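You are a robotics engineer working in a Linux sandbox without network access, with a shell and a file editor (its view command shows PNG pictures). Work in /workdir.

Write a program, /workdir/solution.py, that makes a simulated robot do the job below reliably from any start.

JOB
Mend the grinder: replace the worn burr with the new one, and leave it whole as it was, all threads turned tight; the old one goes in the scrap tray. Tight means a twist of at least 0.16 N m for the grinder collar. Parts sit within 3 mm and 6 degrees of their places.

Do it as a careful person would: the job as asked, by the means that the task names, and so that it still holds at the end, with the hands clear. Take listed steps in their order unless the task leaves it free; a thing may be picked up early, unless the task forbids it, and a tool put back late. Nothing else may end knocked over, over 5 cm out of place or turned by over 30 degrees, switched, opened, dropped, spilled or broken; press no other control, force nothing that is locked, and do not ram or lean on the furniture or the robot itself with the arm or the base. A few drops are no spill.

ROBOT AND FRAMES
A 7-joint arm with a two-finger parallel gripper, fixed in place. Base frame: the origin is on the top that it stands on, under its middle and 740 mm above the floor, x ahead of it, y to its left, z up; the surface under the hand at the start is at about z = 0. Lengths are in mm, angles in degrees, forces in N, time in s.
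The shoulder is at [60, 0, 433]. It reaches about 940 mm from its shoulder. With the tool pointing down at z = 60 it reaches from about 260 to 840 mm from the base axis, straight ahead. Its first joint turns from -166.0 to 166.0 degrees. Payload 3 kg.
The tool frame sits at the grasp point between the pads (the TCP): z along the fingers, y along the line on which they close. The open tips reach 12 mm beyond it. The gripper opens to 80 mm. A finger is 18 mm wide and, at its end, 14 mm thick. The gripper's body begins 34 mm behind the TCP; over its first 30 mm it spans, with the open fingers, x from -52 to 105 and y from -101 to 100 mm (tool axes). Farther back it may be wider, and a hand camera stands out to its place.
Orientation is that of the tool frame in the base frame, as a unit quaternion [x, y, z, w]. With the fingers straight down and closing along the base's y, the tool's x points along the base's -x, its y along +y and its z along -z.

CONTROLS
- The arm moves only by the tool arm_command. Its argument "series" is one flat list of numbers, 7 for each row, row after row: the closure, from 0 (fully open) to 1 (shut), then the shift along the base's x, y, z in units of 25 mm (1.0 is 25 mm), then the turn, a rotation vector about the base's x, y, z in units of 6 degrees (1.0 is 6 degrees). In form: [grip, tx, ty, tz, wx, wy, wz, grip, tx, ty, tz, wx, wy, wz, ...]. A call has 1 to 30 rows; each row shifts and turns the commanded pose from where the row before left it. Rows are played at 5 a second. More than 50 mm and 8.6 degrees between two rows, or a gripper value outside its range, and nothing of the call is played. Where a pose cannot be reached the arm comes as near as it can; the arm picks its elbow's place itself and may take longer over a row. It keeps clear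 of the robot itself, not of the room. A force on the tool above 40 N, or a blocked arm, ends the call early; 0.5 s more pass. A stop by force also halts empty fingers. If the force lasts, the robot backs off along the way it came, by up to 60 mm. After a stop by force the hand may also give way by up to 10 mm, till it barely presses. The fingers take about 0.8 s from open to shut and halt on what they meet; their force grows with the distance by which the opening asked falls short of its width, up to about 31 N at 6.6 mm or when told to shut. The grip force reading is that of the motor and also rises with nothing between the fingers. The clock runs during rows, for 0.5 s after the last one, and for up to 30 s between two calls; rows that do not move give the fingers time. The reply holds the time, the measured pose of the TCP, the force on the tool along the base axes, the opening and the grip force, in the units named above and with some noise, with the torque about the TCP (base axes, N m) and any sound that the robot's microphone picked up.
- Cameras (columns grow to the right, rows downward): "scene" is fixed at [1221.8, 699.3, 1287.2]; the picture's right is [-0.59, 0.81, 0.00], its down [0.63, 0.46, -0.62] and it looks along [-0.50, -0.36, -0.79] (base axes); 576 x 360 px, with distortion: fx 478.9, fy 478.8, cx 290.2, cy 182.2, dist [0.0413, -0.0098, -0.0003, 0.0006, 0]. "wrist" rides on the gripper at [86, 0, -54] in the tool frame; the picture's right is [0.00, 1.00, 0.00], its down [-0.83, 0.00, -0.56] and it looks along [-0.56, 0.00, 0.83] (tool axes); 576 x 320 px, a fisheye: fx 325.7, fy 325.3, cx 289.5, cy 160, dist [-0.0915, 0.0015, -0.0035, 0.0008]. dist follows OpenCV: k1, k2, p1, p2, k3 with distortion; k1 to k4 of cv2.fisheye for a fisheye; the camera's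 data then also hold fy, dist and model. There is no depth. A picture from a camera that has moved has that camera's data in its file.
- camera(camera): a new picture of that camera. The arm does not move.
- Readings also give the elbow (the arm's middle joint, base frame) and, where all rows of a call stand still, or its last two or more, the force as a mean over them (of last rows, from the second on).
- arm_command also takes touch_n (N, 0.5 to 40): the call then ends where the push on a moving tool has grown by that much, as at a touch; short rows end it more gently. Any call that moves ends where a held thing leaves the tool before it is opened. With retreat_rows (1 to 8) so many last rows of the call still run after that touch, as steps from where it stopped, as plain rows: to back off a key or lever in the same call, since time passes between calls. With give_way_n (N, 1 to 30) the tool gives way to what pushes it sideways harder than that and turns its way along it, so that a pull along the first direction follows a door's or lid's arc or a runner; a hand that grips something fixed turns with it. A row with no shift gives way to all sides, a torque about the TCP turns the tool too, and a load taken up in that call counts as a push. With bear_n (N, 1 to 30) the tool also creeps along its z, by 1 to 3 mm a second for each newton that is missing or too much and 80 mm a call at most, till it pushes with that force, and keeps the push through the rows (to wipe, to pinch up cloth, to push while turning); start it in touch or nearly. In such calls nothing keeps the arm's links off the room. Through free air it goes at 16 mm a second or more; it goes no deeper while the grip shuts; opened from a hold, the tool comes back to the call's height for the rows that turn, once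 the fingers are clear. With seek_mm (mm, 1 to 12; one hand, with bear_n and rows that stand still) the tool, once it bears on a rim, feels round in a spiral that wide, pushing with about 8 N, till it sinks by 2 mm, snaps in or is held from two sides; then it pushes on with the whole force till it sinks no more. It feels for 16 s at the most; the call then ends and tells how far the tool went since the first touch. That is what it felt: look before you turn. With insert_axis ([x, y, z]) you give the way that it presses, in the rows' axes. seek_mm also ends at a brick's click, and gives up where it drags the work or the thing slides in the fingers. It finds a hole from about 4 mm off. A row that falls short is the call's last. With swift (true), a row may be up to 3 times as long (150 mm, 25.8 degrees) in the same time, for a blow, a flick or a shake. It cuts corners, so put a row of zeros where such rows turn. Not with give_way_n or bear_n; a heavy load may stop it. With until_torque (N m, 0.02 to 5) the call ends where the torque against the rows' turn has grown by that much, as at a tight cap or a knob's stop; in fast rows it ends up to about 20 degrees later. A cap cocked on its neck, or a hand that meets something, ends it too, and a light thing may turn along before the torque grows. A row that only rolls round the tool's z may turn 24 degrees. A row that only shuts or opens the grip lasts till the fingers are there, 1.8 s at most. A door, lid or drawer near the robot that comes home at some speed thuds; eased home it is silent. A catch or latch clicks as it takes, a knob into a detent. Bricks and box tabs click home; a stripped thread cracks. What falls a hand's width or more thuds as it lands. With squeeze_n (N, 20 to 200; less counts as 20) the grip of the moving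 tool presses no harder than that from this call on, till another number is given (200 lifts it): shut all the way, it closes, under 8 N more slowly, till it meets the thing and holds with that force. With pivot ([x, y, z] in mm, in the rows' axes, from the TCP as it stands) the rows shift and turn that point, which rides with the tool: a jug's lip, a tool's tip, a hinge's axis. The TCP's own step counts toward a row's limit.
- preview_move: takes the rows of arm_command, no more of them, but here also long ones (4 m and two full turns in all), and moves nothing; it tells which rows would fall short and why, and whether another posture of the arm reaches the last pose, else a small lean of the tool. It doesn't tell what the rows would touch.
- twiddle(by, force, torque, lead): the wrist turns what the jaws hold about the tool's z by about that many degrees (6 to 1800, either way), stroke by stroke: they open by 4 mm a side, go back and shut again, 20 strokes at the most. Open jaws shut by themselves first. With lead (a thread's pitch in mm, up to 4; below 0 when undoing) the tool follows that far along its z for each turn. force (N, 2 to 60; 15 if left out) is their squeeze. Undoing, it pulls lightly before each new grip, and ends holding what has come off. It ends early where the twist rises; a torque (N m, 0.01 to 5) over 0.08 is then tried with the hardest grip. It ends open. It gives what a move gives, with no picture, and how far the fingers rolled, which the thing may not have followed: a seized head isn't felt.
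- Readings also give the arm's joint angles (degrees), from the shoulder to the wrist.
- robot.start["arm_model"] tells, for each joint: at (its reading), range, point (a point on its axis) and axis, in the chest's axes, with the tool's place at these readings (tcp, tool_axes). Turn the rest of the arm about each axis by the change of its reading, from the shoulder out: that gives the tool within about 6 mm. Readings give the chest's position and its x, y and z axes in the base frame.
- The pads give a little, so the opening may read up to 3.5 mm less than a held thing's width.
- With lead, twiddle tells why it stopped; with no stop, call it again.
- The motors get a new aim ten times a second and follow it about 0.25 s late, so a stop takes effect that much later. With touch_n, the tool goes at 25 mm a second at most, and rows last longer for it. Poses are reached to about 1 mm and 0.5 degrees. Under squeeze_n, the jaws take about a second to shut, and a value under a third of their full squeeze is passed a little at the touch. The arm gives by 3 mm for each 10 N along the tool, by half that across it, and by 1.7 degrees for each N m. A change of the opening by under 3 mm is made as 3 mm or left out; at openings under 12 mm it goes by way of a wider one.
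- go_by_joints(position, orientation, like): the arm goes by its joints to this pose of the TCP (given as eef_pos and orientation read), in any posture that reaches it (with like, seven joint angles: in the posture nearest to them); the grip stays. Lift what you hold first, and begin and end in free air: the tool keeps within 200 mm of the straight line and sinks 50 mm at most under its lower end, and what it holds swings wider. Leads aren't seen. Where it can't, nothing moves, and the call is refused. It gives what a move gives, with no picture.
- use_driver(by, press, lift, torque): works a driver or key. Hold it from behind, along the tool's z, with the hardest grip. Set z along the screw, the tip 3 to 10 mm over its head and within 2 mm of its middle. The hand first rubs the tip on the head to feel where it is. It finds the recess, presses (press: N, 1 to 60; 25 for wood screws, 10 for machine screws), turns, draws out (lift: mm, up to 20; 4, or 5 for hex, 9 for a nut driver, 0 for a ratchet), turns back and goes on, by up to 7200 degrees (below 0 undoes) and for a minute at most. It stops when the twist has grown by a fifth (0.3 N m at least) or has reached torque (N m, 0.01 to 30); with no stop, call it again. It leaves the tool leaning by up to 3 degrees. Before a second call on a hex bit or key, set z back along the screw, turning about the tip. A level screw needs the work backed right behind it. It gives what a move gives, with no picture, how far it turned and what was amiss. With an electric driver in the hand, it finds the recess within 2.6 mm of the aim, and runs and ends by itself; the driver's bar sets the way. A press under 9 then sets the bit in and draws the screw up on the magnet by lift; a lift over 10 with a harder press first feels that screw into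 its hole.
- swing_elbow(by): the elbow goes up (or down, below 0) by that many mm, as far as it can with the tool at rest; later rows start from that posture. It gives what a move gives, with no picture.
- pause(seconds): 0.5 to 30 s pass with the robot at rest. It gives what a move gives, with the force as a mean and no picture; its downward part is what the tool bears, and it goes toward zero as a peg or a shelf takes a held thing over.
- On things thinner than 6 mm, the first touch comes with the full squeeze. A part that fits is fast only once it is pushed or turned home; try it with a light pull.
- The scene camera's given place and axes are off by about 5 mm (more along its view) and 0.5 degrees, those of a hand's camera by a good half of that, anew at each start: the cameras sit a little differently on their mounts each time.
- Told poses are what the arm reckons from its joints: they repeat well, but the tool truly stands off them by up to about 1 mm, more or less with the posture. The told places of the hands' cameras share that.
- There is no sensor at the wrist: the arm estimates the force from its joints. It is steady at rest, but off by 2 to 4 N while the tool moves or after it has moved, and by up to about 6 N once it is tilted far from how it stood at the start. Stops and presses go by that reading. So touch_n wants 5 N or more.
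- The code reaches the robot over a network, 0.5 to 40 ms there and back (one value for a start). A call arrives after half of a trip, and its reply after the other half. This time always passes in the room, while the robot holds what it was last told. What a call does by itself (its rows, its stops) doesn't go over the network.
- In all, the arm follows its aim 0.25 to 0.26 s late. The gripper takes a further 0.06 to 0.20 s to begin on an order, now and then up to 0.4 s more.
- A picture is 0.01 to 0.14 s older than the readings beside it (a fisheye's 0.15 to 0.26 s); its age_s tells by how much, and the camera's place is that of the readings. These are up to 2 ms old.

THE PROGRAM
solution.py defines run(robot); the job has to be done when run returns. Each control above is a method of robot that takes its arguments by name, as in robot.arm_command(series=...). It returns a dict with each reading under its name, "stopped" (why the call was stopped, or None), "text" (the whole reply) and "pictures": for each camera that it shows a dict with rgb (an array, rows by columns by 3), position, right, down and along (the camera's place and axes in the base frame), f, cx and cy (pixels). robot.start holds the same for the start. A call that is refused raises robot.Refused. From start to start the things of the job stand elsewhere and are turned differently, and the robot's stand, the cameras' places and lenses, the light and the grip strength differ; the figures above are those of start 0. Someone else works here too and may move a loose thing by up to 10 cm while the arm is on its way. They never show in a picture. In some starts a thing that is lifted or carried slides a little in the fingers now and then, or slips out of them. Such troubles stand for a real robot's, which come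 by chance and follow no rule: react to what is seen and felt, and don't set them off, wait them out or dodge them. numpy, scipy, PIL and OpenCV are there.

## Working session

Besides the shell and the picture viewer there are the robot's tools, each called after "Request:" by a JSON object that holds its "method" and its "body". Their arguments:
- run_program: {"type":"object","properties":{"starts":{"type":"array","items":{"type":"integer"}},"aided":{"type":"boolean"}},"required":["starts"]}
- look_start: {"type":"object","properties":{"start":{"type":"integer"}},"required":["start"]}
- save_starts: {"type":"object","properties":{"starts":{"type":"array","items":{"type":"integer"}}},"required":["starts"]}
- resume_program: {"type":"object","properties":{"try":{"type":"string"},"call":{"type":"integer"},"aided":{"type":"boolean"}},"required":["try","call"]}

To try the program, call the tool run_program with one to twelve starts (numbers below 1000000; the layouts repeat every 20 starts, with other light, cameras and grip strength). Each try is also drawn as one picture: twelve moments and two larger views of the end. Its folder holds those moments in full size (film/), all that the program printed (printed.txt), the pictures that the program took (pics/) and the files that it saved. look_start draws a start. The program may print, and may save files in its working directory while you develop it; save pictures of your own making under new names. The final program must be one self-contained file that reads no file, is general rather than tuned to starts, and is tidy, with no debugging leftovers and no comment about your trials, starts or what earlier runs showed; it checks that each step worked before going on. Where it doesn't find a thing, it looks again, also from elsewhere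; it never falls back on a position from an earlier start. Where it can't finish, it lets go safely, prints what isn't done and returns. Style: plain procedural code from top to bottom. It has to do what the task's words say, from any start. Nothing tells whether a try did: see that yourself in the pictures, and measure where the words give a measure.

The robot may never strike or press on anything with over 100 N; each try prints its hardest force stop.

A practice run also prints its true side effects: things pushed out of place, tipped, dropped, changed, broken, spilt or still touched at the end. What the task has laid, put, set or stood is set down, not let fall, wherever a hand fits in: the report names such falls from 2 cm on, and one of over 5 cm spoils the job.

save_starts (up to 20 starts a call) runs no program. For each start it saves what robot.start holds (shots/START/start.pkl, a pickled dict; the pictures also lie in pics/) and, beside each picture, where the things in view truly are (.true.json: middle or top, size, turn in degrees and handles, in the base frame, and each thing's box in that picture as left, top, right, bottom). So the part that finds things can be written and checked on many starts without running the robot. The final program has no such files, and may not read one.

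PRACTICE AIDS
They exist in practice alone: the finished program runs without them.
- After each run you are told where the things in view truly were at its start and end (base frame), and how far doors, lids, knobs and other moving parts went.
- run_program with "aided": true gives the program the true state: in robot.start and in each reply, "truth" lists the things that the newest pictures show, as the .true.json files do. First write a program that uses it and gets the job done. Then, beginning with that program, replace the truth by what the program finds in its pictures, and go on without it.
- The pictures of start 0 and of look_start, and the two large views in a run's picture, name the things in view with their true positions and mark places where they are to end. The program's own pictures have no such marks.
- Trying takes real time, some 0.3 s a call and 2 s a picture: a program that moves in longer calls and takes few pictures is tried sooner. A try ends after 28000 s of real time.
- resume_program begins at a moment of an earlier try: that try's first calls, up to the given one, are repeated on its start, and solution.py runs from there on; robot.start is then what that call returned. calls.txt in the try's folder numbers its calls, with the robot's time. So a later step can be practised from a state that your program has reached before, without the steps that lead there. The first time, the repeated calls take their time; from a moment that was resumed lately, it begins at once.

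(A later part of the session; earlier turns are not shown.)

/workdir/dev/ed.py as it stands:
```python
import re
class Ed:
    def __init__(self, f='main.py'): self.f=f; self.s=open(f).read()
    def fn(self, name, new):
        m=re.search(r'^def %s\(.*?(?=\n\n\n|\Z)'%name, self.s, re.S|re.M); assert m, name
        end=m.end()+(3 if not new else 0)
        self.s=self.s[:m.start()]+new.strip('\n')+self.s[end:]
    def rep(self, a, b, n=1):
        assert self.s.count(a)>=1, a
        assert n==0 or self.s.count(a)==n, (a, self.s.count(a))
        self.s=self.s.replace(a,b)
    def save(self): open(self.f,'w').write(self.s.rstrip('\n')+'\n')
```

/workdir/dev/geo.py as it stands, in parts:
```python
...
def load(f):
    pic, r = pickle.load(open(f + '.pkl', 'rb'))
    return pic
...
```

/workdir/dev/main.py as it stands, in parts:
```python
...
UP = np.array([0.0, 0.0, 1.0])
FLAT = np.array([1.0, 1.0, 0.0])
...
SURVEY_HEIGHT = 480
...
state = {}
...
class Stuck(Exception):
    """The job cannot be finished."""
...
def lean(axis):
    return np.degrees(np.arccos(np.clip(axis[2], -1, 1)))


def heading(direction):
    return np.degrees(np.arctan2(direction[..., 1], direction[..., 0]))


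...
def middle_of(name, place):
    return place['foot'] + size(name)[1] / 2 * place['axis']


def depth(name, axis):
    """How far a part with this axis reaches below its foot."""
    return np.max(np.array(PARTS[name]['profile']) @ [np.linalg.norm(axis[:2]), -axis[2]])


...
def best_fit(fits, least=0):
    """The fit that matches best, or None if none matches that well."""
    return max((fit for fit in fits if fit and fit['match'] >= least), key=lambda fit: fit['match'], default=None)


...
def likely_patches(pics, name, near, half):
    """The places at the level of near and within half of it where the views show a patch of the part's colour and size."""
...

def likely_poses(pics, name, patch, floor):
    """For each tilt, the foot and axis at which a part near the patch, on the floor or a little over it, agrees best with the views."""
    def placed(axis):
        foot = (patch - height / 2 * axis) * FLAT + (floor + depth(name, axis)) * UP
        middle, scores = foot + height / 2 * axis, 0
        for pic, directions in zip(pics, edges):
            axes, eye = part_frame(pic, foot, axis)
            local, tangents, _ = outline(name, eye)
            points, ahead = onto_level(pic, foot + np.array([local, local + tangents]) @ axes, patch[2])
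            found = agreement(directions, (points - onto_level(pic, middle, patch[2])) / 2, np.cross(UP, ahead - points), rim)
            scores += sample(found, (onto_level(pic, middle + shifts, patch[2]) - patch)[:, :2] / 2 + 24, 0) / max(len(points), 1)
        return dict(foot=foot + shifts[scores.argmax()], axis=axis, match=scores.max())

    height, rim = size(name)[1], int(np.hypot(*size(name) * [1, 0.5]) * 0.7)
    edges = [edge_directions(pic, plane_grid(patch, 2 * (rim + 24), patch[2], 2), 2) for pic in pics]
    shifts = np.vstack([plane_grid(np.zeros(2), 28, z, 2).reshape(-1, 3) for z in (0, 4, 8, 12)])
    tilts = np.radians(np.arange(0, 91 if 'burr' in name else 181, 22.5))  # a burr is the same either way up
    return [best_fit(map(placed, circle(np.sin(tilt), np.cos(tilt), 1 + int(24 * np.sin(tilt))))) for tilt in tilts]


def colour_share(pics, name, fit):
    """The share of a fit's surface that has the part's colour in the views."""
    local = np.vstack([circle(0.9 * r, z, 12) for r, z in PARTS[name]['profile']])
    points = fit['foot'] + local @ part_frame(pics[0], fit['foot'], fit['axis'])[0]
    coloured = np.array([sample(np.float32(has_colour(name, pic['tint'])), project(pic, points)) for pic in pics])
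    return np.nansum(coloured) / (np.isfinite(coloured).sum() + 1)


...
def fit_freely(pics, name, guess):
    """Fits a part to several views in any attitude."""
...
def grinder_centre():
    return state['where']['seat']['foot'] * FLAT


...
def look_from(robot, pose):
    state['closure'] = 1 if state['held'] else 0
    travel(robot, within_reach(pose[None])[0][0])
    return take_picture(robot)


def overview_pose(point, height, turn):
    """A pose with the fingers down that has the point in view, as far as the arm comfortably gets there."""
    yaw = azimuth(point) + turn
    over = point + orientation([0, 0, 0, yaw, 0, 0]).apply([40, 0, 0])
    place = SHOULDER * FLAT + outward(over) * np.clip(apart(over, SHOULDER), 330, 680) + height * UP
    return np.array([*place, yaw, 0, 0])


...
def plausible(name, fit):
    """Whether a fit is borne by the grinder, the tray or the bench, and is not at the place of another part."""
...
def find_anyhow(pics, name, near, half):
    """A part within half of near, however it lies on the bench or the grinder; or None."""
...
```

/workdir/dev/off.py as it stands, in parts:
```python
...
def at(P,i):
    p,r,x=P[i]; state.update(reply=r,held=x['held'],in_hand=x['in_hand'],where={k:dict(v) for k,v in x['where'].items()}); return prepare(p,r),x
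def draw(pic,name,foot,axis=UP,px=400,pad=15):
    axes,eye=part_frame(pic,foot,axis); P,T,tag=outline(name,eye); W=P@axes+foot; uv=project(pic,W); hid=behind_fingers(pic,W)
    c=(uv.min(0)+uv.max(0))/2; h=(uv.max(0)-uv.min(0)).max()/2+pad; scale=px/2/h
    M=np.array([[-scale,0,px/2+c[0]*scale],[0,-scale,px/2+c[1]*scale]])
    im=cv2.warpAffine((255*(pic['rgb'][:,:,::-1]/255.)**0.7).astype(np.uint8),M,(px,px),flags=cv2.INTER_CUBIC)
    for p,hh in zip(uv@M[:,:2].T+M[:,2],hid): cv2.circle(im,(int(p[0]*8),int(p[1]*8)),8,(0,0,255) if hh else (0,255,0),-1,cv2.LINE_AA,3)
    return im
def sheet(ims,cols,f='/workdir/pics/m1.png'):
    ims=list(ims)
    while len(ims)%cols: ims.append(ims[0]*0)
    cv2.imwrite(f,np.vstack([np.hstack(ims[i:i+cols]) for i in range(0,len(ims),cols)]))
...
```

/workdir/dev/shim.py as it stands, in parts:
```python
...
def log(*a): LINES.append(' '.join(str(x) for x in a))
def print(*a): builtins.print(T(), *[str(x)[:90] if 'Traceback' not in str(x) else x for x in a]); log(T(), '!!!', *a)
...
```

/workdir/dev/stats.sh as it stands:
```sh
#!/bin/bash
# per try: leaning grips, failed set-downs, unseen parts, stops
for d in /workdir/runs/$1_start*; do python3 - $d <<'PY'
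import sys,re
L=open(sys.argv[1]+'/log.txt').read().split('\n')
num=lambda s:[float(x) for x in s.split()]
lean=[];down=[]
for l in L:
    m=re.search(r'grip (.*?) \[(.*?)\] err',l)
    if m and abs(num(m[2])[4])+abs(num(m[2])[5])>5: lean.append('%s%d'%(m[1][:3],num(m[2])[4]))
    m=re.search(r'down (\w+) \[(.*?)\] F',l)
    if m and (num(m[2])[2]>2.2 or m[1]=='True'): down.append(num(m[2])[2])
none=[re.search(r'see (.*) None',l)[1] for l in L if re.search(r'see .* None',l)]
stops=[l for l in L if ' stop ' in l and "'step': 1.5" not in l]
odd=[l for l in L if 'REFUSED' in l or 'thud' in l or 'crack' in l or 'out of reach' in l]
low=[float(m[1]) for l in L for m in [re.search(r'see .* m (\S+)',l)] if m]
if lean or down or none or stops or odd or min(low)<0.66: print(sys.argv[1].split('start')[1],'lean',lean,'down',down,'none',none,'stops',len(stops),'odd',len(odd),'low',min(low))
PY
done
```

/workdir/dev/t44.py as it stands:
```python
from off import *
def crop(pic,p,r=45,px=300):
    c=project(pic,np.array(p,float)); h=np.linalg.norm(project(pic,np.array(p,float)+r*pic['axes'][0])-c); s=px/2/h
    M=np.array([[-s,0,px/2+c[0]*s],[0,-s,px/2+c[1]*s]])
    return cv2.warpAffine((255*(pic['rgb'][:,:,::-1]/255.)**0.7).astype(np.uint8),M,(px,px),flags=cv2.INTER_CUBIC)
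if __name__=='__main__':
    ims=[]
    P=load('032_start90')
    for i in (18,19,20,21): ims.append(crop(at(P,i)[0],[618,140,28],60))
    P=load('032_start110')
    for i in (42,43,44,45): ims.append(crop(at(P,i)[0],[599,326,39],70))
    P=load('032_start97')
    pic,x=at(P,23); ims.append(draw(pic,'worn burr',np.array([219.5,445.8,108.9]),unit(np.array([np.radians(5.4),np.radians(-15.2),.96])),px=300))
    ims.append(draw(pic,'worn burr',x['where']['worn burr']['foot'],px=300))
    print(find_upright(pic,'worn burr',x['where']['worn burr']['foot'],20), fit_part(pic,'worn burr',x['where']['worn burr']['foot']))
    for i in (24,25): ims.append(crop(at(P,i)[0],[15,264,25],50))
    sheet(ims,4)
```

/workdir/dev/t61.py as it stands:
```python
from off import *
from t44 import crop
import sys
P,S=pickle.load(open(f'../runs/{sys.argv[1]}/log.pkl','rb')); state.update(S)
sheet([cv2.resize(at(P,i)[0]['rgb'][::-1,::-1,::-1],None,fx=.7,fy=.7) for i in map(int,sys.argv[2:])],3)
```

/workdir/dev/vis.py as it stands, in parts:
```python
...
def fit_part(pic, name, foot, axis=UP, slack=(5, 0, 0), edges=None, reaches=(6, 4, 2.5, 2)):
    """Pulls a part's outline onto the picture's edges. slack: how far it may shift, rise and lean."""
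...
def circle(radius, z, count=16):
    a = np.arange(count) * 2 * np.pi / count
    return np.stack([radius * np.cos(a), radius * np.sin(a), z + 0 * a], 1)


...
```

Request:
{"method": "run_program", "body": {"starts": [144,145,146,147,148,149,150,151,152,153,154,155]}}

```text
start 144: the program ran to its end; ended at 685 s after 358 calls; force stops 0; side effects: none; picture: runs/051_start144/film.png
truly, at the start (base frame, mm): new burr middle [206.0, 287.0, 12.0], turned -25.0 degrees; bean hopper middle [276.0, 403.0, 187.0], turned 45.0 degrees; hopper lid middle [276.0, 403.0, 239.0], turned 45.0 degrees; grinder collar middle [276.0, 403.0, 133.0], turned 45.0 degrees; scrap tray top [481.0, 523.0, 4.0], turned 45.0 degrees; grinder body middle [295.0, 384.0, 64.0], turned 45.0 degrees
truly, at the end (base frame, mm): bean hopper middle [276.0, 402.0, 187.0], turned 48.0 degrees; hopper lid middle [276.0, 403.0, 239.0], turned 46.0 degrees; grinder collar middle [276.0, 403.0, 133.0], turned -10.0 degrees; worn burr middle [481.0, 526.0, 16.0], turned 49.0 degrees; scrap tray top [481.0, 523.0, 4.0], turned 45.0 degrees; grinder body middle [295.0, 384.0, 64.0], turned 45.0 degrees
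[198 345s] the new burr slipped out of the fingers; trying again
[357 681s] The grinder is mended.
[358 685s] real 728 s, cpu 62

start 145: the program ran to its end; ended at 670 s after 358 calls; force stops 0; side effects: none; picture: runs/051_start145/film.png
truly, at the start (base frame, mm): new burr middle [253.0, 232.0, 12.0], turned 18.0 degrees; bean hopper middle [276.0, 403.0, 187.0], turned 45.0 degrees; hopper lid middle [276.0, 403.0, 239.0], turned 45.0 degrees; grinder collar middle [276.0, 403.0, 133.0], turned 45.0 degrees; scrap tray top [481.0, 523.0, 4.0], turned 45.0 degrees
truly, at the end (base frame, mm): bean hopper middle [276.0, 402.0, 187.0], turned 52.0 degrees; hopper lid middle [275.0, 403.0, 239.0], turned 48.0 degrees; grinder collar middle [275.0, 403.0, 133.0], turned 5.0 degrees; worn burr middle [480.0, 526.0, 16.0], turned 50.0 degrees; scrap tray top [481.0, 523.0, 4.0], turned 45.0 degrees; grinder body middle [295.0, 383.0, 64.0], turned 45.0 degrees
[357 667s] The grinder is mended.
[358 670s] real 750 s, cpu 48

start 146: the program ran to its end; ended at 629 s after 325 calls; force stops 0; side effects: none; picture: runs/051_start146/film.png
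truly, at the start (base frame, mm): new burr middle [287.0, 216.0, 12.0], turned -83.0 degrees; bean hopper middle [311.0, 368.0, 187.0], turned 45.0 degrees; hopper lid middle [311.0, 368.0, 239.0], turned 45.0 degrees; grinder collar middle [311.0, 368.0, 133.0], turned 45.0 degrees; scrap tray top [516.0, 488.0, 4.0], turned 45.0 degrees
truly, at the end (base frame, mm): bean hopper middle [311.0, 367.0, 187.0], turned 44.0 degrees; hopper lid middle [311.0, 368.0, 239.0], turned 45.0 degrees; grinder collar middle [311.0, 367.0, 133.0], turned 5.0 degrees; worn burr middle [516.0, 491.0, 16.0], turned 52.0 degrees; scrap tray top [516.0, 489.0, 4.0], turned 45.0 degrees; grinder body middle [330.0, 348.0, 64.0], turned 45.0 degrees
[324 626s] The grinder is mended.
[325 629s] real 684 s, cpu 42

start 147: the program ran to its end; ended at 670 s after 338 calls; force stops 0; side effects: none; picture: runs/051_start147/film.png
truly, at the start (base frame, mm): new burr middle [335.0, 203.0, 12.0], turned -146.0 degrees; bean hopper middle [311.0, 368.0, 187.0], turned 45.0 degrees; hopper lid middle [311.0, 368.0, 239.0], turned 45.0 degrees; grinder collar middle [311.0, 368.0, 133.0], turned 45.0 degrees; scrap tray top [516.0, 488.0, 4.0], turned 45.0 degrees
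truly, at the end (base frame, mm): bean hopper middle [310.0, 367.0, 187.0], turned 45.0 degrees; hopper lid middle [310.0, 368.0, 239.0], turned 45.0 degrees; grinder collar middle [311.0, 368.0, 133.0], turned 3.0 degrees; worn burr middle [516.0, 491.0, 16.0], turned 52.0 degrees; scrap tray top [516.0, 488.0, 4.0], turned 45.0 degrees; grinder body middle [330.0, 348.0, 64.0], turned 45.0 degrees
[337 667s] The grinder is mended.
[338 670s] real 722 s, cpu 45

start 148: the program ran to its end; ended at 215 s after 100 calls; force stops 0; side effects: none; picture: runs/051_start148/film.png
truly, at the start (base frame, mm): new burr middle [347.0, 76.0, 12.0], turned -59.0 degrees; bean hopper middle [480.0, 90.0, 187.0], turned 0.0 degrees; hopper lid middle [480.0, 90.0, 239.0], turned 0.0 degrees; grinder collar middle [480.0, 90.0, 133.0], turned 0.0 degrees; scrap tray top [710.0, 30.0, 4.0], turned 0.0 degrees; grinder body middle [480.0, 62.0, 64.0], turned 0.0 degrees; leaflet middle [130.0, 363.0, 133.0], turned 4.0 degrees
truly, at the end (base frame, mm): new burr middle [347.0, 76.0, 12.0], turned -59.0 degrees; pressure ring middle [480.0, 90.0, 132.0], turned 0.0 degrees; bean hopper middle [661.0, 240.0, 35.0], turned 165.0 degrees; hopper lid middle [590.0, 300.0, 15.0], turned 3.0 degrees; grinder collar middle [480.0, 90.0, 133.0], turned 0.0 degrees; scrap tray top [710.0, 28.0, 4.0], turned 0.0 degrees
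[64 96s] the hopper slipped out of the fingers; trying again
[99 181s] Giving up: the hopper was not found. Not done: put the hopper aside, unscrew the collar, put the ring aside, scrap the worn burr, put in 
[100 214s] real 250 s, cpu 96

start 149: the program ran to its end; ended at 705 s after 372 calls; force stops 0; side effects: none; picture: runs/051_start149/film.png
truly, at the start (base frame, mm): new burr middle [724.0, -279.0, 12.0], turned 70.0 degrees; bean hopper middle [445.0, -219.0, 187.0], turned 135.0 degrees; hopper lid middle [445.0, -219.0, 239.0], turned 135.0 degrees; grinder collar middle [445.0, -219.0, 133.0], turned 135.0 degrees; scrap tray top [325.0, -14.0, 4.0], turned 135.0 degrees
truly, at the end (base frame, mm): bean hopper middle [445.0, -219.0, 187.0], turned 137.0 degrees; hopper lid middle [445.0, -219.0, 239.0], turned 135.0 degrees; grinder collar middle [445.0, -219.0, 133.0], turned 95.0 degrees; worn burr middle [323.0, -13.0, 16.0], turned 147.0 degrees; scrap tray top [325.0, -14.0, 4.0], turned 135.0 degrees; grinder body middle [465.0, -200.0, 64.0], turned 134.0 degrees
[244 433s] the fingers did not close on the ring; trying again
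[371 702s] The grinder is mended.
[372 705s] real 746 s, cpu 65

start 150: the program ran to its end; ended at 738 s after 381 calls; force stops 0; side effects: none; picture: runs/051_start150/film.png
truly, at the start (base frame, mm): new burr middle [279.0, -33.0, 12.0], turned -158.0 degrees; bean hopper middle [430.0, 90.0, 187.0], turned 0.0 degrees; hopper lid middle [430.0, 90.0, 239.0], turned 0.0 degrees; grinder collar middle [430.0, 90.0, 133.0], turned 0.0 degrees; scrap tray top [660.0, 30.0, 4.0], turned 0.0 degrees
truly, at the end (base frame, mm): bean hopper middle [429.0, 90.0, 187.0], turned 2.0 degrees; hopper lid middle [430.0, 90.0, 239.0], turned 0.0 degrees; grinder collar middle [429.0, 90.0, 133.0], turned -43.0 degrees; worn burr middle [662.0, 32.0, 16.0], turned 4.0 degrees; scrap tray top [660.0, 30.0, 4.0], turned 0.0 degrees; grinder body middle [429.0, 62.0, 64.0], turned -1.0 degrees
[196 346s] the new burr slipped out of the fingers; trying again
[380 735s] The grinder is mended.
[381 738s] real 794 s, cpu 65

start 151: the program ran to its end; ended at 685 s after 351 calls; force stops 0; side effects: none; picture: runs/051_start151/film.png
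truly, at the start (base frame, mm): new burr middle [589.0, 270.0, 12.0], turned 38.0 degrees; bean hopper middle [420.0, 210.0, 187.0], turned -180.0 degrees; hopper lid middle [420.0, 210.0, 239.0], turned -180.0 degrees; grinder collar middle [420.0, 210.0, 133.0], turned -180.0 degrees; scrap tray top [190.0, 270.0, 4.0], turned -180.0 degrees
truly, at the end (base frame, mm): bean hopper middle [421.0, 210.0, 187.0], turned -179.0 degrees; hopper lid middle [422.0, 211.0, 239.0], turned -180.0 degrees; grinder collar middle [420.0, 210.0, 133.0], turned 140.0 degrees; worn burr middle [189.0, 278.0, 16.0], turned -10.0 degrees; scrap tray top [190.0, 270.0, 4.0], turned -180.0 degrees; grinder body middle [420.0, 238.0, 64.0], turned 180.0 degrees
[350 682s] The grinder is mended.
[351 685s] real 738 s, cpu 65

start 152: the program ran to its end; ended at 620 s after 325 calls; force stops 0; side effects: none; picture: runs/051_start152/film.png
truly, at the start (base frame, mm): new burr middle [349.0, 44.0, 12.0], turned -84.0 degrees; bean hopper middle [480.0, 90.0, 187.0], turned 0.0 degrees; hopper lid middle [480.0, 90.0, 239.0], turned 0.0 degrees; grinder collar middle [480.0, 90.0, 133.0], turned 0.0 degrees; scrap tray top [710.0, 30.0, 4.0], turned 0.0 degrees; leaflet middle [279.0, 392.0, 133.0], turned 4.0 degrees
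truly, at the end (base frame, mm): bean hopper middle [480.0, 90.0, 187.0], turned 1.0 degrees; hopper lid middle [481.0, 90.0, 239.0], turned 0.0 degrees; grinder collar middle [480.0, 90.0, 133.0], turned -40.0 degrees; worn burr middle [712.0, 33.0, 16.0], turned 6.0 degrees; scrap tray top [710.0, 30.0, 4.0], turned 0.0 degrees; grinder body middle [479.0, 62.0, 64.0], turned -1.0 degrees
[324 616s] The grinder is mended.
[325 620s] real 676 s, cpu 42

start 153: the program ran to its end; ended at 650 s after 343 calls; force stops 0; side effects: none; picture: runs/051_start153/film.png
truly, at the start (base frame, mm): new burr middle [186.0, 285.0, 12.0], turned 27.0 degrees; bean hopper middle [311.0, 368.0, 187.0], turned 45.0 degrees; hopper lid middle [311.0, 368.0, 239.0], turned 45.0 degrees; grinder collar middle [311.0, 368.0, 133.0], turned 45.0 degrees; scrap tray top [516.0, 488.0, 4.0], turned 45.0 degrees; grinder body middle [330.0, 348.0, 64.0], turned 45.0 degrees
truly, at the end (base frame, mm): bean hopper middle [310.0, 367.0, 187.0], turned 46.0 degrees; hopper lid middle [311.0, 368.0, 239.0], turned 45.0 degrees; grinder collar middle [311.0, 368.0, 133.0], turned 4.0 degrees; worn burr middle [516.0, 491.0, 16.0], turned 52.0 degrees; scrap tray top [516.0, 488.0, 4.0], turned 45.0 degrees; grinder body middle [330.0, 348.0, 64.0], turned 44.0 degrees
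[342 646s] The grinder is mended.
[343 650s] real 690 s, cpu 47

start 154: the program ran to its end; ended at 713 s after 367 calls; force stops 0; side effects: none; picture: runs/051_start154/film.png
truly, at the start (base frame, mm): new burr middle [536.0, 279.0, 12.0], turned -58.0 degrees; bean hopper middle [420.0, 210.0, 187.0], turned -180.0 degrees; hopper lid middle [420.0, 210.0, 239.0], turned -180.0 degrees; grinder collar middle [420.0, 210.0, 133.0], turned -180.0 degrees; scrap tray top [190.0, 270.0, 4.0], turned -180.0 degrees
truly, at the end (base frame, mm): bean hopper middle [419.0, 210.0, 187.0], turned -177.0 degrees; hopper lid middle [420.0, 211.0, 239.0], turned -180.0 degrees; grinder collar middle [420.0, 210.0, 133.0], turned 140.0 degrees; worn burr middle [189.0, 283.0, 16.0], turned -10.0 degrees; scrap tray top [190.0, 270.0, 4.0], turned -180.0 degrees; grinder body middle [420.0, 238.0, 64.0], turned 180.0 degrees
[366 710s] The grinder is mended.
[367 713s] real 778 s, cpu 76

start 155: the program ran to its end; ended at 950 s after 471 calls; force stops 0; side effects: none; picture: runs/051_start155/film.png
truly, at the start (base frame, mm): new burr middle [160.0, -173.0, 12.0], turned 43.0 degrees; bean hopper middle [403.0, -276.0, 187.0], turned -45.0 degrees; hopper lid middle [403.0, -276.0, 239.0], turned -45.0 degrees; grinder collar middle [403.0, -276.0, 133.0], turned -45.0 degrees; scrap tray top [523.0, -481.0, 4.0], turned -45.0 degrees; grinder body middle [384.0, -295.0, 64.0], turned -45.0 degrees
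truly, at the end (base frame, mm): bean hopper middle [403.0, -275.0, 187.0], turned -44.0 degrees; hopper lid middle [403.0, -275.0, 239.0], turned -57.0 degrees; grinder collar middle [403.0, -275.0, 133.0], turned -85.0 degrees; worn burr middle [526.0, -482.0, 16.0], turned -37.0 degrees; scrap tray top [523.0, -481.0, 4.0], turned -45.0 degrees; grinder body middle [383.0, -295.0, 64.0], turned -45.0 degrees
[47 66s] the lid slipped out of the fingers; trying again
[78 146s] the lid slipped out of the fingers; trying again
[301 598s] the new burr slipped out of the fingers; trying again
[470 947s] The grinder is mended.
[471 950s] real 954 s, cpu 122
```

```bash
cd /workdir/dev; grep -v straighten ../runs/051_start148/log.txt | cut -c1-190 | sed 's/  */ /g' | tail -12; python3 -c "
import pickle;print(len(pickle.load(open('../runs/051_start148/log.pkl','rb'))[0]))"; bash stats.sh 051
```

```text
[35 44s] survey mount [ 0.1 4.3 3.5 0.3 -0.1 0.1] G [480.5 90. 0. ] tray [710.5 31. 4. ] burr [347.5 76.6 0. ] lean [0. 0.] m 0.89 [16.9, -3.9, -5.0, 150.3, -0.1, 33.5, -45.1]
[38 49s] pic 11 see lid [480.5 89.9 224. ] lean [0. 0.] m 0.86 
[42 55s] grip lid [480.8 90.1 249.1 57. 0.1 0.2] err op 21.1 j [ 17. -0. -5. 150. 0. 30. -45.]
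[47 65s] pic 12 held lid [ 0.1 -0.1 25.1] [ 0.1 -0. ] change [-0.2 -0.1 0. ] at [589.9 300.2 37.6] 
[49 72s] down False [ 1. 0.5 -0.2] F [-0.5, 4.9, 0.6] [590.5 300.2 11.1 59.5 0.1 -0. ] [ 30. 53. -1. 105. 1. 23. -30.]
[54 77s] pic 13 see lid [590.6 299.8 0. ] lean [0. 0.] m 0.86 
[57 83s] pic 14 see hopper [481. 90.5 143. ] lean [0. 0.] m 0.82 
[61 89s] grip hopper [443.1 114.3 224.6 56.8 -0.3 0.2] err op 1.5 j [ 20. -0. -4. 156. 1. 24. -41.]
 [64 92s] arm_command [639.9, 189.2, 166.3] op 0.0 F [-0.3, 5.2, 0.1] ['heard: thud', 'stopped in row 20: the held thing left the tool; the commanded pose is now the measured one']
[64 96s] !!! the hopper slipped out of the fingers; trying again
[99 181s] !!! Giving up: the hopper was not found. Not done: put the hopper aside, unscrew the collar, put the ring aside, scrap the worn burr, put in the new burr, put back the ring, put ba
[100 214s] !!! real 250 s, cpu 96
23
145 lean ['col24', 'col24', 'col23'] down [] none [] stops 0 odd 0 low 0.76
147 lean ['rin-12'] down [] none [] stops 0 odd 0 low 0.8
148 lean [] down [] none [] stops 0 odd 1 low 0.82
149 lean [] down [] none ['new burr'] stops 0 odd 0 low 0.64
150 lean ['new35', 'new-11'] down [] none [] stops 0 odd 0 low 0.57
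151 lean [] down [12.0] none ['worn burr'] stops 0 odd 0 low 0.67
153 lean ['new12'] down [] none [] stops 0 odd 0 low 0.74
154 lean [] down [3.7, 3.3, 4.1, 3.7] none ['collar'] stops 0 odd 0 low 0.72
155 lean ['new-36'] down [11.5] none [] stops 0 odd 0 low 0.74
```

```bash
cd /workdir/dev; python3 t61.py 051_start148 15 16 17 18 19 20 21 22; for s in 151 154 155; do grep -v straighten ../runs/051_start$s/log.txt | cut -c1-170 | sed 's/  */ /g' | grep -B3 -A4 -E "down False \[ ?\S+ \S+ (1[12]\.|[34]\.[0-9] ?\])" | head -24; echo; done
```

```text
[214 396s] pic 33 see new burr [588.4 270.4 0. ] lean [0. 0.] m 0.83 
[218 403s] grip new burr [588.2 269.9 28.5 207.2 0.1 -0.1] err op 40.7 j [ 25. 51. 1. 109. -3. 20. -178.]
[225 414s] pic 34 held new burr [-0.2 0.4 28.5] [ 0.1 -0. ] change [-0.6 0.4 -0. ] at [420.1 211.4 143.1] 
[227 419s] down False [ 0.4 -0.1 12. ] F [-0.3, -1.8, -1.0] [420.1 210.2 125.3 75.3 0.1 -0. ] [ 30. 17. 0. 152. -1. 11. -44.]
[231 422s] pic 35 held new burr [ 0.7 0.3 28.3] [-2. 0.2] change [ 1. -0. -0.2] at [419.4 209.1 143.6] 
[233 428s] down False [ 0.8 0.4 -0.3] F [-1.5, -1.6, 1.5] [420.1 210.1 125.1 75.3 -2. 0.2] [ 26. 19. 4. 152. 3. 8. -48.]
[238 434s] pic 36 see new burr [420.8 210.6 105. ] lean [0. 0.] m 0.78 
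[241 436s] pic 37 see new burr [420.9 210.5 105. ] lean [0. 0.] m 0.73 

[219 380s] pic 33 see ring [649. 339.2 0. ] lean [0. 0.] m 0.82 
[223 387s] grip ring [648.5 339. 15.7 89.9 -0.4 0.2] err op 43.3 j [ 27. 63. 3. 86. -4. 32. -58.]
[228 396s] pic 34 held ring [-0.2 0.3 15.7] [-0.4 0. ] change [-0.1 0.3 -0. ] at [419.6 209.2 161.4] 
[230 401s] down False [ 1.1 -0. 3.7] F [-1.6, 0.9, -0.5] [419.9 208.8 131.5 75.3 -0.4 0. ] [ 29. 17. 1. 152. -1. 11. -45.]
[234 405s] pic 35 held ring [ 0.5 0.4 15.7] [-0.4 0. ] change [0.7 0.1 0. ] at [419.7 208.5 161.7] 
[236 410s] down False [0.1 0.4 3.3] F [0.6, -2.0, -0.7] [420.1 209.5 131.5 75.3 -0.4 0. ] [ 29. 17. 1. 151. -1. 11. -45.]
[240 414s] pic 36 held ring [ 0.2 0.4 15.7] [-0.4 0. ] change [-0.3 -0. 0. ] at [419.8 209.5 162.2] 
[242 420s] down False [-0. 0.4 4.1] F [-0.9, -0.5, 1.3] [421.3 209.2 131.5 75.3 -0.4 0. ] [ 28. 17. 2. 151. -1. 12. -45.]
[246 424s] pic 37 held ring [-0. 0.4 15.7] [-0.4 0. ] change [-0.2 0.1 -0. ] at [419.3 209.7 162.4] 
[248 429s] down False [ 0.3 -0. 3.7] F [-0.6, -2.2, 2.2] [420.5 210.2 131.5 75.3 -0.4 0. ] [ 28. 17. 2. 151. -1. 12. -45.]
[252 433s] pic 38 held ring [-0.1 0.6 15.7] [-0.4 0. ] change [-0.1 0.1 0. ] at [420. 209.2 162.1] 
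[254 439s] down False [0.6 0.1 0.4] F [0.9, -0.3, 0.9] [419.1 209.6 131.5 75.3 -0.4 0. ] [ 27. 18. 3. 152. -2. 10. -44.]
[259 444s] pic 39 see ring [419.6 210.7 124. ] lean [0. 0.] m 0.82 
[262 446s] pic 40 see ring [419.6 210.5 124. ] lean [0. 0.] m 0.81 

[333 663s] pic 52 see new burr [ 734.8 -282.9 0. ] lean [0. 0.] m 0.76 
[337 670s] grip new burr [ 734.7 -282.9 28.5 112.4 0. 0. ] err op 41.0 j [ -24. 70. 2. 68. -2. 42. -134.]
[343 682s] pic 53 held new burr [-0.7 0.1 28.5] [0. 0.] change [-0.7 0.1 -0. ] at [ 402.9 -276.5 142.5] 
[345 686s] down False [ 0.1 0.2 11.5] F [-1.9, 0.6, -1.6] [ 402. -276.3 125.3 6.2 0. 0. ] [-39. 19. -0. 148. 1. 14. -46.]
[349 690s] pic 54 held new burr [-0.4 -0. 28.5] [0. 0.] change [ 0.3 -0.1 0. ] at [ 402.9 -276.2 142.9] 
[351 696s] down False [ 0.3 -0.4 0. ] F [-1.7, 3.3, -0.2] [ 402.3 -276.1 125.3 6.2 0. 0. ] [-39. 21. 0. 146. 1. 13. -46.]
[356 701s] pic 55 see new burr [ 402.6 -275.9 105. ] lean [0. 0.] m 0.91 
[359 704s] pic 56 see new burr [ 402.6 -276.2 105. ] lean [0. 0.] m 0.94 
```

View /workdir/pics/m1.png

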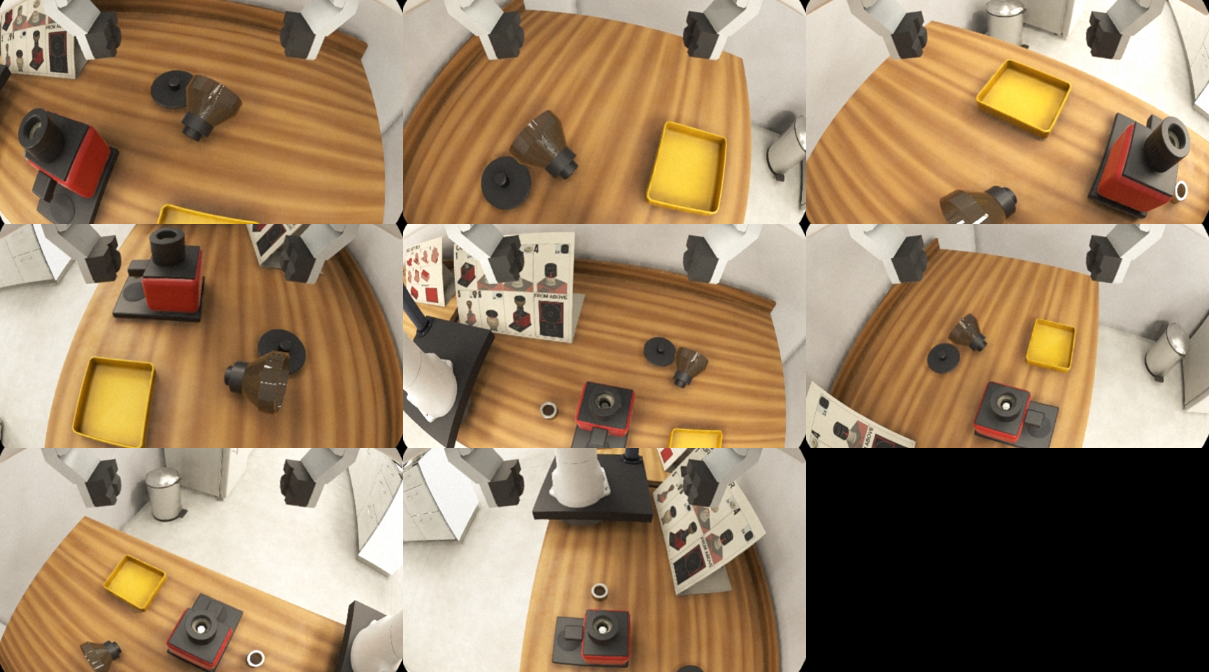

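```bash
cd /workdir/dev; cat > t84.py <<'E'
from off import *
P=load('051_start148'); name='hopper'
for first,half in ((15,240),(19,480)):
    pics=[at(P,i)[0] for i in range(first,first+4)]
    near=middle_of(name,state['where'][name]) if half==240 else grinder_centre()
    print('near',near)
    patches=likely_patches(pics,name,near*FLAT+40*UP,half); print(patches[:6])
    fits=[fit_freely(pics,name,g) for p in patches[:2] for g in likely_poses(pics,name,p,0)]
    fits.sort(key=lambda f:-f['match'])
    for f in fits[:5]: print(middle_of(name,f),'tilt %.0f m %.2f'%(lean(f['axis']),f['match']),'low %.1f'%(f['foot'][2]-depth(name,f['axis'])),plausible(name,f),'col %.2f'%colour_share(pics,name,f))
    if half==240: sheet([draw(p,name,fits[0]['foot'],fits[0]['axis']) for p in pics],4)
E
python3 t84.py
```

```text
near [674.5 160.7  43.5]
[[682.5 252.7  40. ]
 [602.5 284.7  40. ]
 [546.5 152.7  40. ]
 [434.5  68.7  40. ]
 [722.5 104.7  40. ]
 [434.5 -79.3  40. ]]
[591.3 299.3  33. ] tilt 178 m 0.42 low -11.7 False col 0.72
[667.9 237.5  47.8] tilt 89 m 0.38 low 2.1 True col 0.75
[664.4 240.3  58.8] tilt 114 m 0.35 low -1.0 True col 0.74
[594.5 309.8  30.8] tilt 67 m 0.35 low -4.6 False col 0.65
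[654.5 256.4  37.4] tilt 69 m 0.34 low 2.0 True col 0.90
near [481.   90.5   0. ]
[[473.  118.5  40. ]
 [577.  286.5  40. ]
 [481.   30.5  40. ]
 [653.  242.5  40. ]
 [277.  318.5  40. ]
 [125.  -25.5  40. ]]
[588.1 296.1  35.2] tilt 176 m 0.56 low -11.5 False col 0.86
[470.9  96.8  55.2] tilt 89 m 0.46 low 9.5 True col 0.84
[584.9 285.6  51.4] tilt 157 m 0.45 low -6.7 False col 0.90
[602.5 307.1  25.1] tilt 65 m 0.44 low -11.1 False col 0.70
[488.2 113.6  49.7] tilt 70 m 0.43 low 13.0 False col 0.88
```

View /workdir/pics/m1.png

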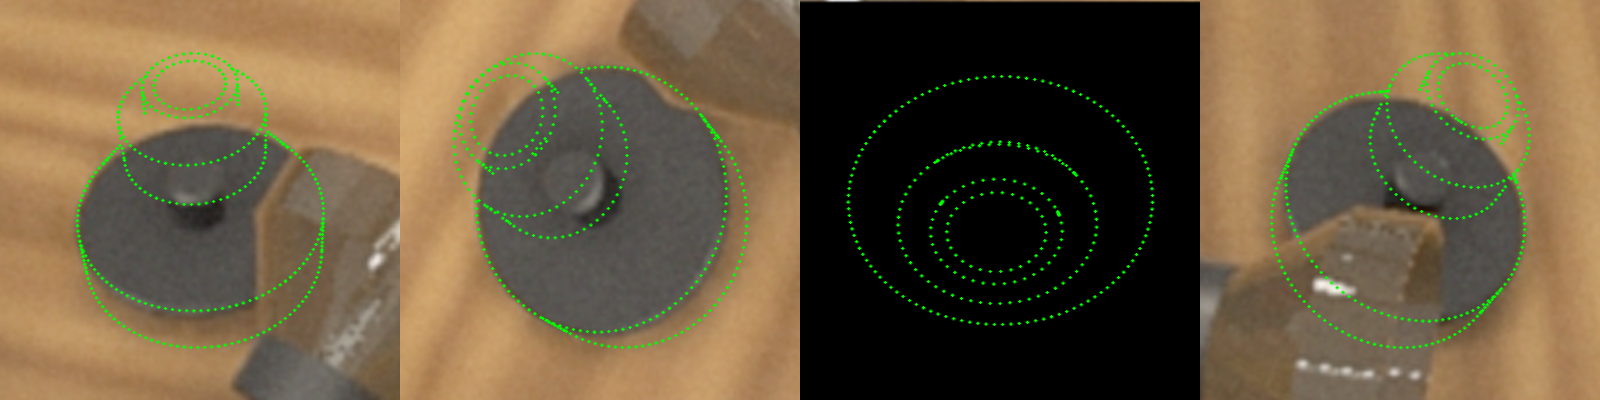

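```bash
cd /workdir/dev; cat > t85.py <<'E'
from off import *
P=load('051_start148'); name='hopper'; ims=[]
for i in range(15,23):
    pic=at(P,i)[0]
    fits=[fit_part([pic],name,g['foot'],g['axis'],(4,4,0.5,8,8,8),(8,5,3,2,2)) for g in likely_poses([pic],name,np.array([661,245,40.]),0)]
    f=best_fit(fits)
    print(i,P[i][1]['time'],middle_of(name,f),'tilt %.0f head %.0f m %.2f'%(lean(f['axis']),heading(f['axis']),f['match']),'low %.1f'%(f['foot'][2]-depth(name,f['axis'])))
    ims.append(draw(pic,name,f['foot'],f['axis'],300))
sheet(ims,4)
E
python3 t85.py
```

```text
15 101.5 [661.2 238.7  39.2] tilt 66 head 71 m 0.72 low 3.2
16 106.4 [655.2 255.2  58.1] tilt 93 head -55 m 0.43 low 10.0
17 113.2 [633.  244.8  71.3] tilt 108 head 141 m 0.44 low 13.9
18 124.3 [654.4 259.6  75.4] tilt 136 head 148 m 0.48 low 12.0
19 160.4 [656.2 234.8  47.3] tilt 66 head 72 m 0.71 low 11.4
20 165.4 [659.9 237.9  71.3] tilt 116 head 175 m 0.56 low 10.6
21 170.4 [656.3 254.8  39.3] tilt 74 head -53 m 0.57 low 0.4
22 181.4 [639.  267.   44.1] tilt 0 head 0 m 0.00 low 0.0
```

View /workdir/pics/m1.png

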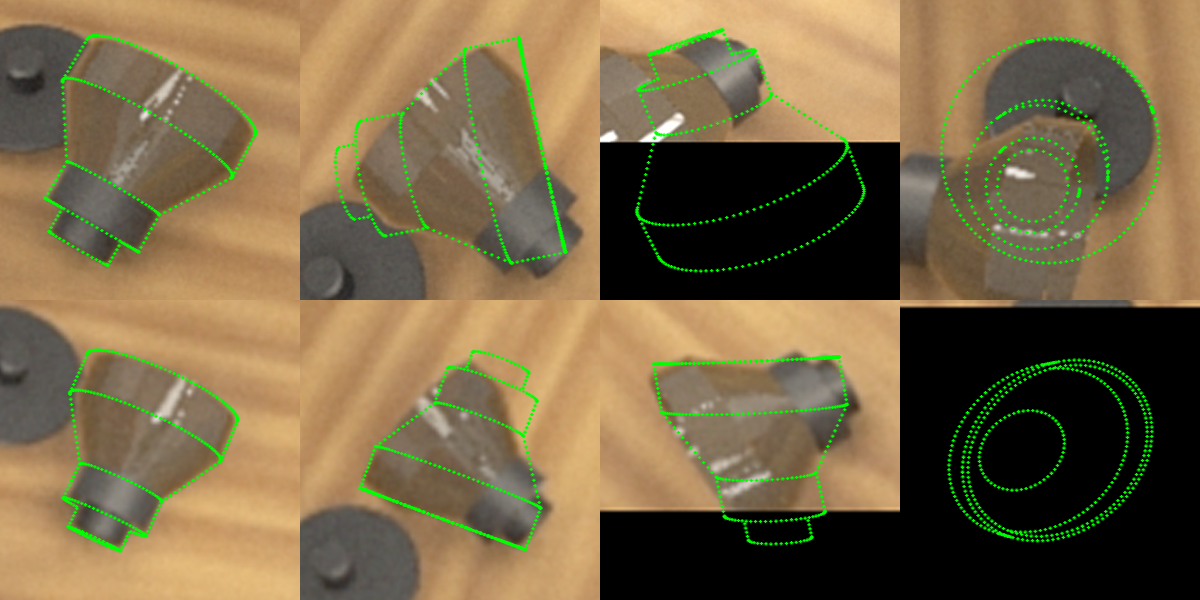

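```bash
cd /workdir/dev; cat > t86.py <<'E'
from off import *
import inspect
src=inspect.getsource(likely_poses).replace('def likely_poses','def all_poses').replace('[best_fit(map(placed, circle(np.sin(tilt), np.cos(tilt), 1 + int(24 * np.sin(tilt))))) for tilt in tilts]','[list(map(placed, circle(np.sin(tilt), np.cos(tilt), 1 + int(24 * np.sin(tilt))))) for tilt in tilts]')
exec(src)
P=load('051_start148'); name='hopper'
ax=np.array([np.sin(np.radians(66))*np.cos(np.radians(71)),np.sin(np.radians(66))*np.sin(np.radians(71)),np.cos(np.radians(66))])
g=dict(foot=np.array([661,239,37])-43.5*ax,axis=ax); ims=[]
for first,patch in ((15,[682.5,252.7,40]),(19,[653,242.5,40])):
    pics=[at(P,i)[0] for i in range(first,first+4)]
    f=fit_freely(pics,name,g); print('from truth',middle_of(name,f),lean(f['axis']),heading(f['axis']),f['match'],f['foot'][2]-depth(name,f['axis']),plausible(name,f),colour_share(pics,name,f))
    ims+=[draw(p,name,f['foot'],f['axis'],300) for p in pics]
    A=all_poses(pics,name,np.array(patch),0)
    for c in sorted(A[3],key=lambda c:-c['match'])[:6]:
        f=fit_freely(pics,name,c)
        print('  head %.0f'%heading(c['axis']),middle_of(name,c),'%.2f'%c['match'],'->',middle_of(name,f),'%.0f %.0f m %.2f'%(lean(f['axis']),heading(f['axis']),f['match']))
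sheet(ims,4)
E
python3 t86.py
```

```text
from truth [661.2 240.   35. ] 68.18867365796774 71.1070657011954 0.7502113710947674 -0.31814719088205834 True 0.9426973316351889
  head -47 [654.5 254.7  39.3] 0.72 -> [654.5 256.3  37.4] 68 -48 m 0.34
  head 78 [660.5 240.7  35.3] 0.67 -> [661.2 240.1  34.9] 68 71 m 0.75
  head 63 [654.5 242.7  35.3] 0.58 -> [661.2 240.1  34.9] 68 71 m 0.75
  head -157 [676.5 254.7  43.3] 0.55 -> [677.2 252.9  41.2] 68 -158 m 0.31
  head -172 [682.5 244.7  35.3] 0.54 -> [680.6 247.6  34.5] 66 -170 m 0.34
  head -63 [666.5 256.7  35.3] 0.46 -> [666.1 256.4  36.1] 68 -61 m 0.32
from truth [661.  240.5  36.1] 67.82229513644806 71.18229411124659 0.7778168186231235 0.859977475170421 True 0.9339894480519481
  head -63 [653.  266.5  47.3] 0.67 -> [652.6 263.3  41.9] 65 -63 m 0.44
  head -47 [659.  252.5  35.3] 0.55 -> [657.3 256.9  39. ] 75 -49 m 0.43
  head -31 [631.  256.5  35.3] 0.50 -> [632.  252.   36.7] 67 -28 m 0.49
  head -78 [659.  254.5  47.3] 0.46 -> [656.6 254.3  51.4] 69 -77 m 0.40
  head 78 [657.  240.5  39.3] 0.45 -> [660.8 240.5  36.4] 68 71 m 0.78
  head -172 [677.  248.5  35.3] 0.42 -> [677.6 247.4  39.2] 69 -172 m 0.41
```

View /workdir/pics/m1.png

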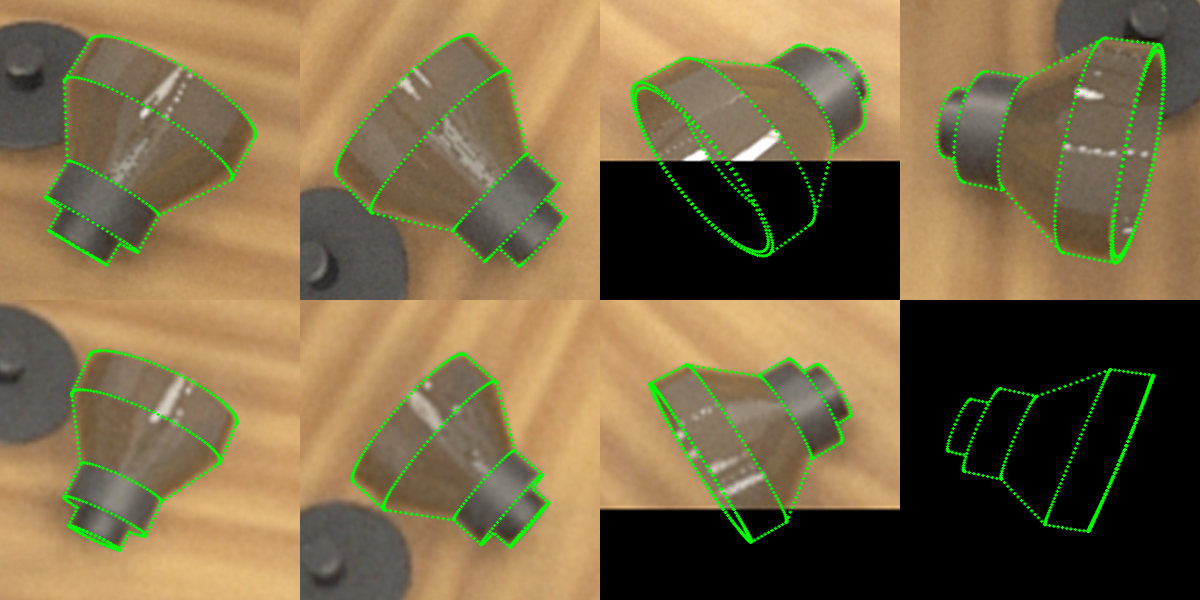

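```bash
cd /workdir/dev; python3 - <<'E'
from ed import Ed
e=Ed()
e.rep('''    """For each tilt, the foot and axis at which a part near the patch, on the floor or a little over it, agrees best with the views."""''','''    """For each tilt and range of headings, the pose near the patch, on the floor or a little over it, that agrees best with the views."""''')
e.rep('''    return [best_fit(map(placed, circle(np.sin(tilt), np.cos(tilt), 1 + int(24 * np.sin(tilt))))) for tilt in tilts]''','''    cones = [circle(np.sin(tilt), np.cos(tilt), 1 + int(24 * np.sin(tilt))) for tilt in tilts]
    return [best_fit(map(placed, axes)) for cone in cones for axes in np.array_split(cone, 1 + len(cone) // 7)]''')
e.fn('search','''
def search(robot, name):
    """Looks for a part from four sides: where it is expected, then from high over the grinder, then once more from other sides."""
    fits, middle, sides = [], middle_of(name, state['where'][name]), np.array([90, 5, -75, 170])
    for point, height, turns in ((middle, 240, sides), (grinder_centre(), SURVEY_HEIGHT, sides), (middle, 340, sides[::-1] + 25)):
        pics = [look_from(robot, overview_pose(point, min(point[2] + height, SURVEY_HEIGHT), turn)) for turn in turns]
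        fits.append(find_anyhow(pics, name, point, height))
        if best_fit(fits, 0.65 if len(fits) == 1 else 0.55):
            return best_fit(fits)
    raise Stuck(f'the {name} was not found')
''')
e.save()
E
cat > t87.py <<'E'
from off import *
import os,re
part,parts=int(sys.argv[1]),int(sys.argv[2]); k=0
for f in sorted(glob.glob('../runs/0[345]*/log.txt'),reverse=True):
    run=f.split('/')[2]
    if not os.path.exists(f[:-3]+'pkl') or 41<=int(run[:3])<=48: continue
    L=[re.search(r'pic (\d+) search (.*?) \[(.*?)\] lean .* m (\S+) tilt (\d+) ?(.*)',l) for l in open(f) if ' search ' in l]
    L=[m for m in L if m and (m[2]=='hopper' or int(run[:3])>=49)]
    if not L: continue
    k+=1
    if k%parts!=part: continue
    P=load(run)
    for m in L[:3]:
        i,name=int(m[1]),m[2]; pics=[at(P,j)[0] for j in range(i-3,i+1)]
        high=pics[0]['tcp'][2]>470
        t=time.time(); r=find_anyhow(pics,name,grinder_centre() if high else middle_of(name,state['where'][name]),480 if high else 240)
        old=np.array(m[3].split(),float)
        d=99 if r is None else np.linalg.norm(r['foot']-old)
        print(run,i,name,'high' if high else '','old m',m[4],'tilt',m[5],'new',r and 'm %.2f tilt %.0f'%(r['match'],lean(r['axis'])),'d %.1f'%d,'%.0fs'%(time.time()-t),'<<<< '+m[6] if d>3 else '',flush=True)
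E
(OMP_NUM_THREADS=1 timeout 1700 python3 t87.py 0 2 > r0.txt 2>&1 & OMP_NUM_THREADS=1 timeout 1700 python3 t87.py 1 2 > r1.txt 2>&1; wait); cat r0.txt r1.txt
```

```text
051_start154 50 collar  old m 0.68 tilt 0 new m 0.68 tilt 0 d 0.0 44s 
051_start150 33 new burr  old m 0.80 tilt 0 new m 0.80 tilt 0 d 0.0 15s 
051_start144 33 new burr  old m 0.70 tilt 0 new m 0.70 tilt 0 d 0.0 15s 
050_start6 27 worn burr  old m 0.82 tilt 2 new m 0.83 tilt 2 d 0.2 13s 
050_start6 56 lid  old m 0.86 tilt 0 new m 0.86 tilt 0 d 0.1 40s 
050_start19 27 worn burr  old m 0.84 tilt 0 new m 0.84 tilt 0 d 0.0 13s 
050_start19 34 worn burr  old m 0.83 tilt 0 new m 0.83 tilt 0 d 0.0 13s 
050_start19 56 hopper  old m 0.77 tilt 68 new m 0.77 tilt 68 d 0.0 55s 
050_start1 27 worn burr  old m 0.79 tilt 33 new m 0.79 tilt 33 d 0.0 13s 
049_start16 21 collar  old m 0.76 tilt 180 new m 0.76 tilt 180 d 0.0 39s 
049_start16 30 collar  old m 0.86 tilt 0 new m 0.86 tilt 0 d 0.0 40s 
049_start16 36 ring  old m 0.77 tilt 0 new m 0.77 tilt 0 d 0.0 25s 
049_start1 21 collar  old m 0.73 tilt 180 new m 0.73 tilt 180 d 0.1 40s 
049_start1 30 collar  old m 0.79 tilt 0 new m 0.79 tilt 0 d 0.0 41s 
049_start1 39 worn burr  old m 0.72 tilt 92 new m 0.72 tilt 92 d 0.0 14s 
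051_start155 15 lid  old m 0.88 tilt 0 new m 0.88 tilt 0 d 0.0 38s 
051_start155 20 lid  old m 0.88 tilt 0 new m 0.88 tilt 0 d 0.0 30s 
051_start155 44 new burr  old m 0.76 tilt 0 new m 0.76 tilt 0 d 0.0 15s 
051_start151 27 worn burr  old m 0.81 tilt 0 new m 0.81 tilt 0 d 0.0 14s 
051_start149 33 new burr  old m 0.71 tilt 0 new m 0.71 tilt 0 d 0.1 14s 
050_start7 27 worn burr  old m 0.83 tilt 0 new m 0.83 tilt 0 d 0.0 13s 
050_start4 27 worn burr  old m 0.77 tilt 0 new m 0.77 tilt 0 d 0.0 13s 
050_start13 27 worn burr  old m 0.87 tilt 2 new m 0.87 tilt 2 d 0.1 13s 
050_start13 34 worn burr  old m 0.83 tilt 0 new m 0.83 tilt 0 d 0.1 13s 
049_start6 21 collar  old m 0.78 tilt 179 new m 0.78 tilt 179 d 0.0 40s 
049_start12 21 collar  old m 0.86 tilt 92 new m 0.86 tilt 92 d 0.1 39s 
049_start12 28 collar  old m 0.82 tilt 0 new m 0.82 tilt 0 d 0.0 40s 
049_start12 43 new burr  old m 0.72 tilt 0 new m 0.72 tilt 0 d 0.0 14s 
036_start12 18 hopper  old m 0.73 tilt 87 new m 0.73 tilt 87 d 0.1 62s 
036_start12 23 hopper  old m 0.69 tilt 88 new m 0.69 tilt 88 d 0.0 58s 
036_start12 28 hopper  old m 0.72 tilt 88 new m 0.72 tilt 88 d 0.1 55s 
```

```bash
cd /workdir/dev; cp main.py main_v50.py; cat main.py shim.py > ../solution.py
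```

```text
(no output)
```

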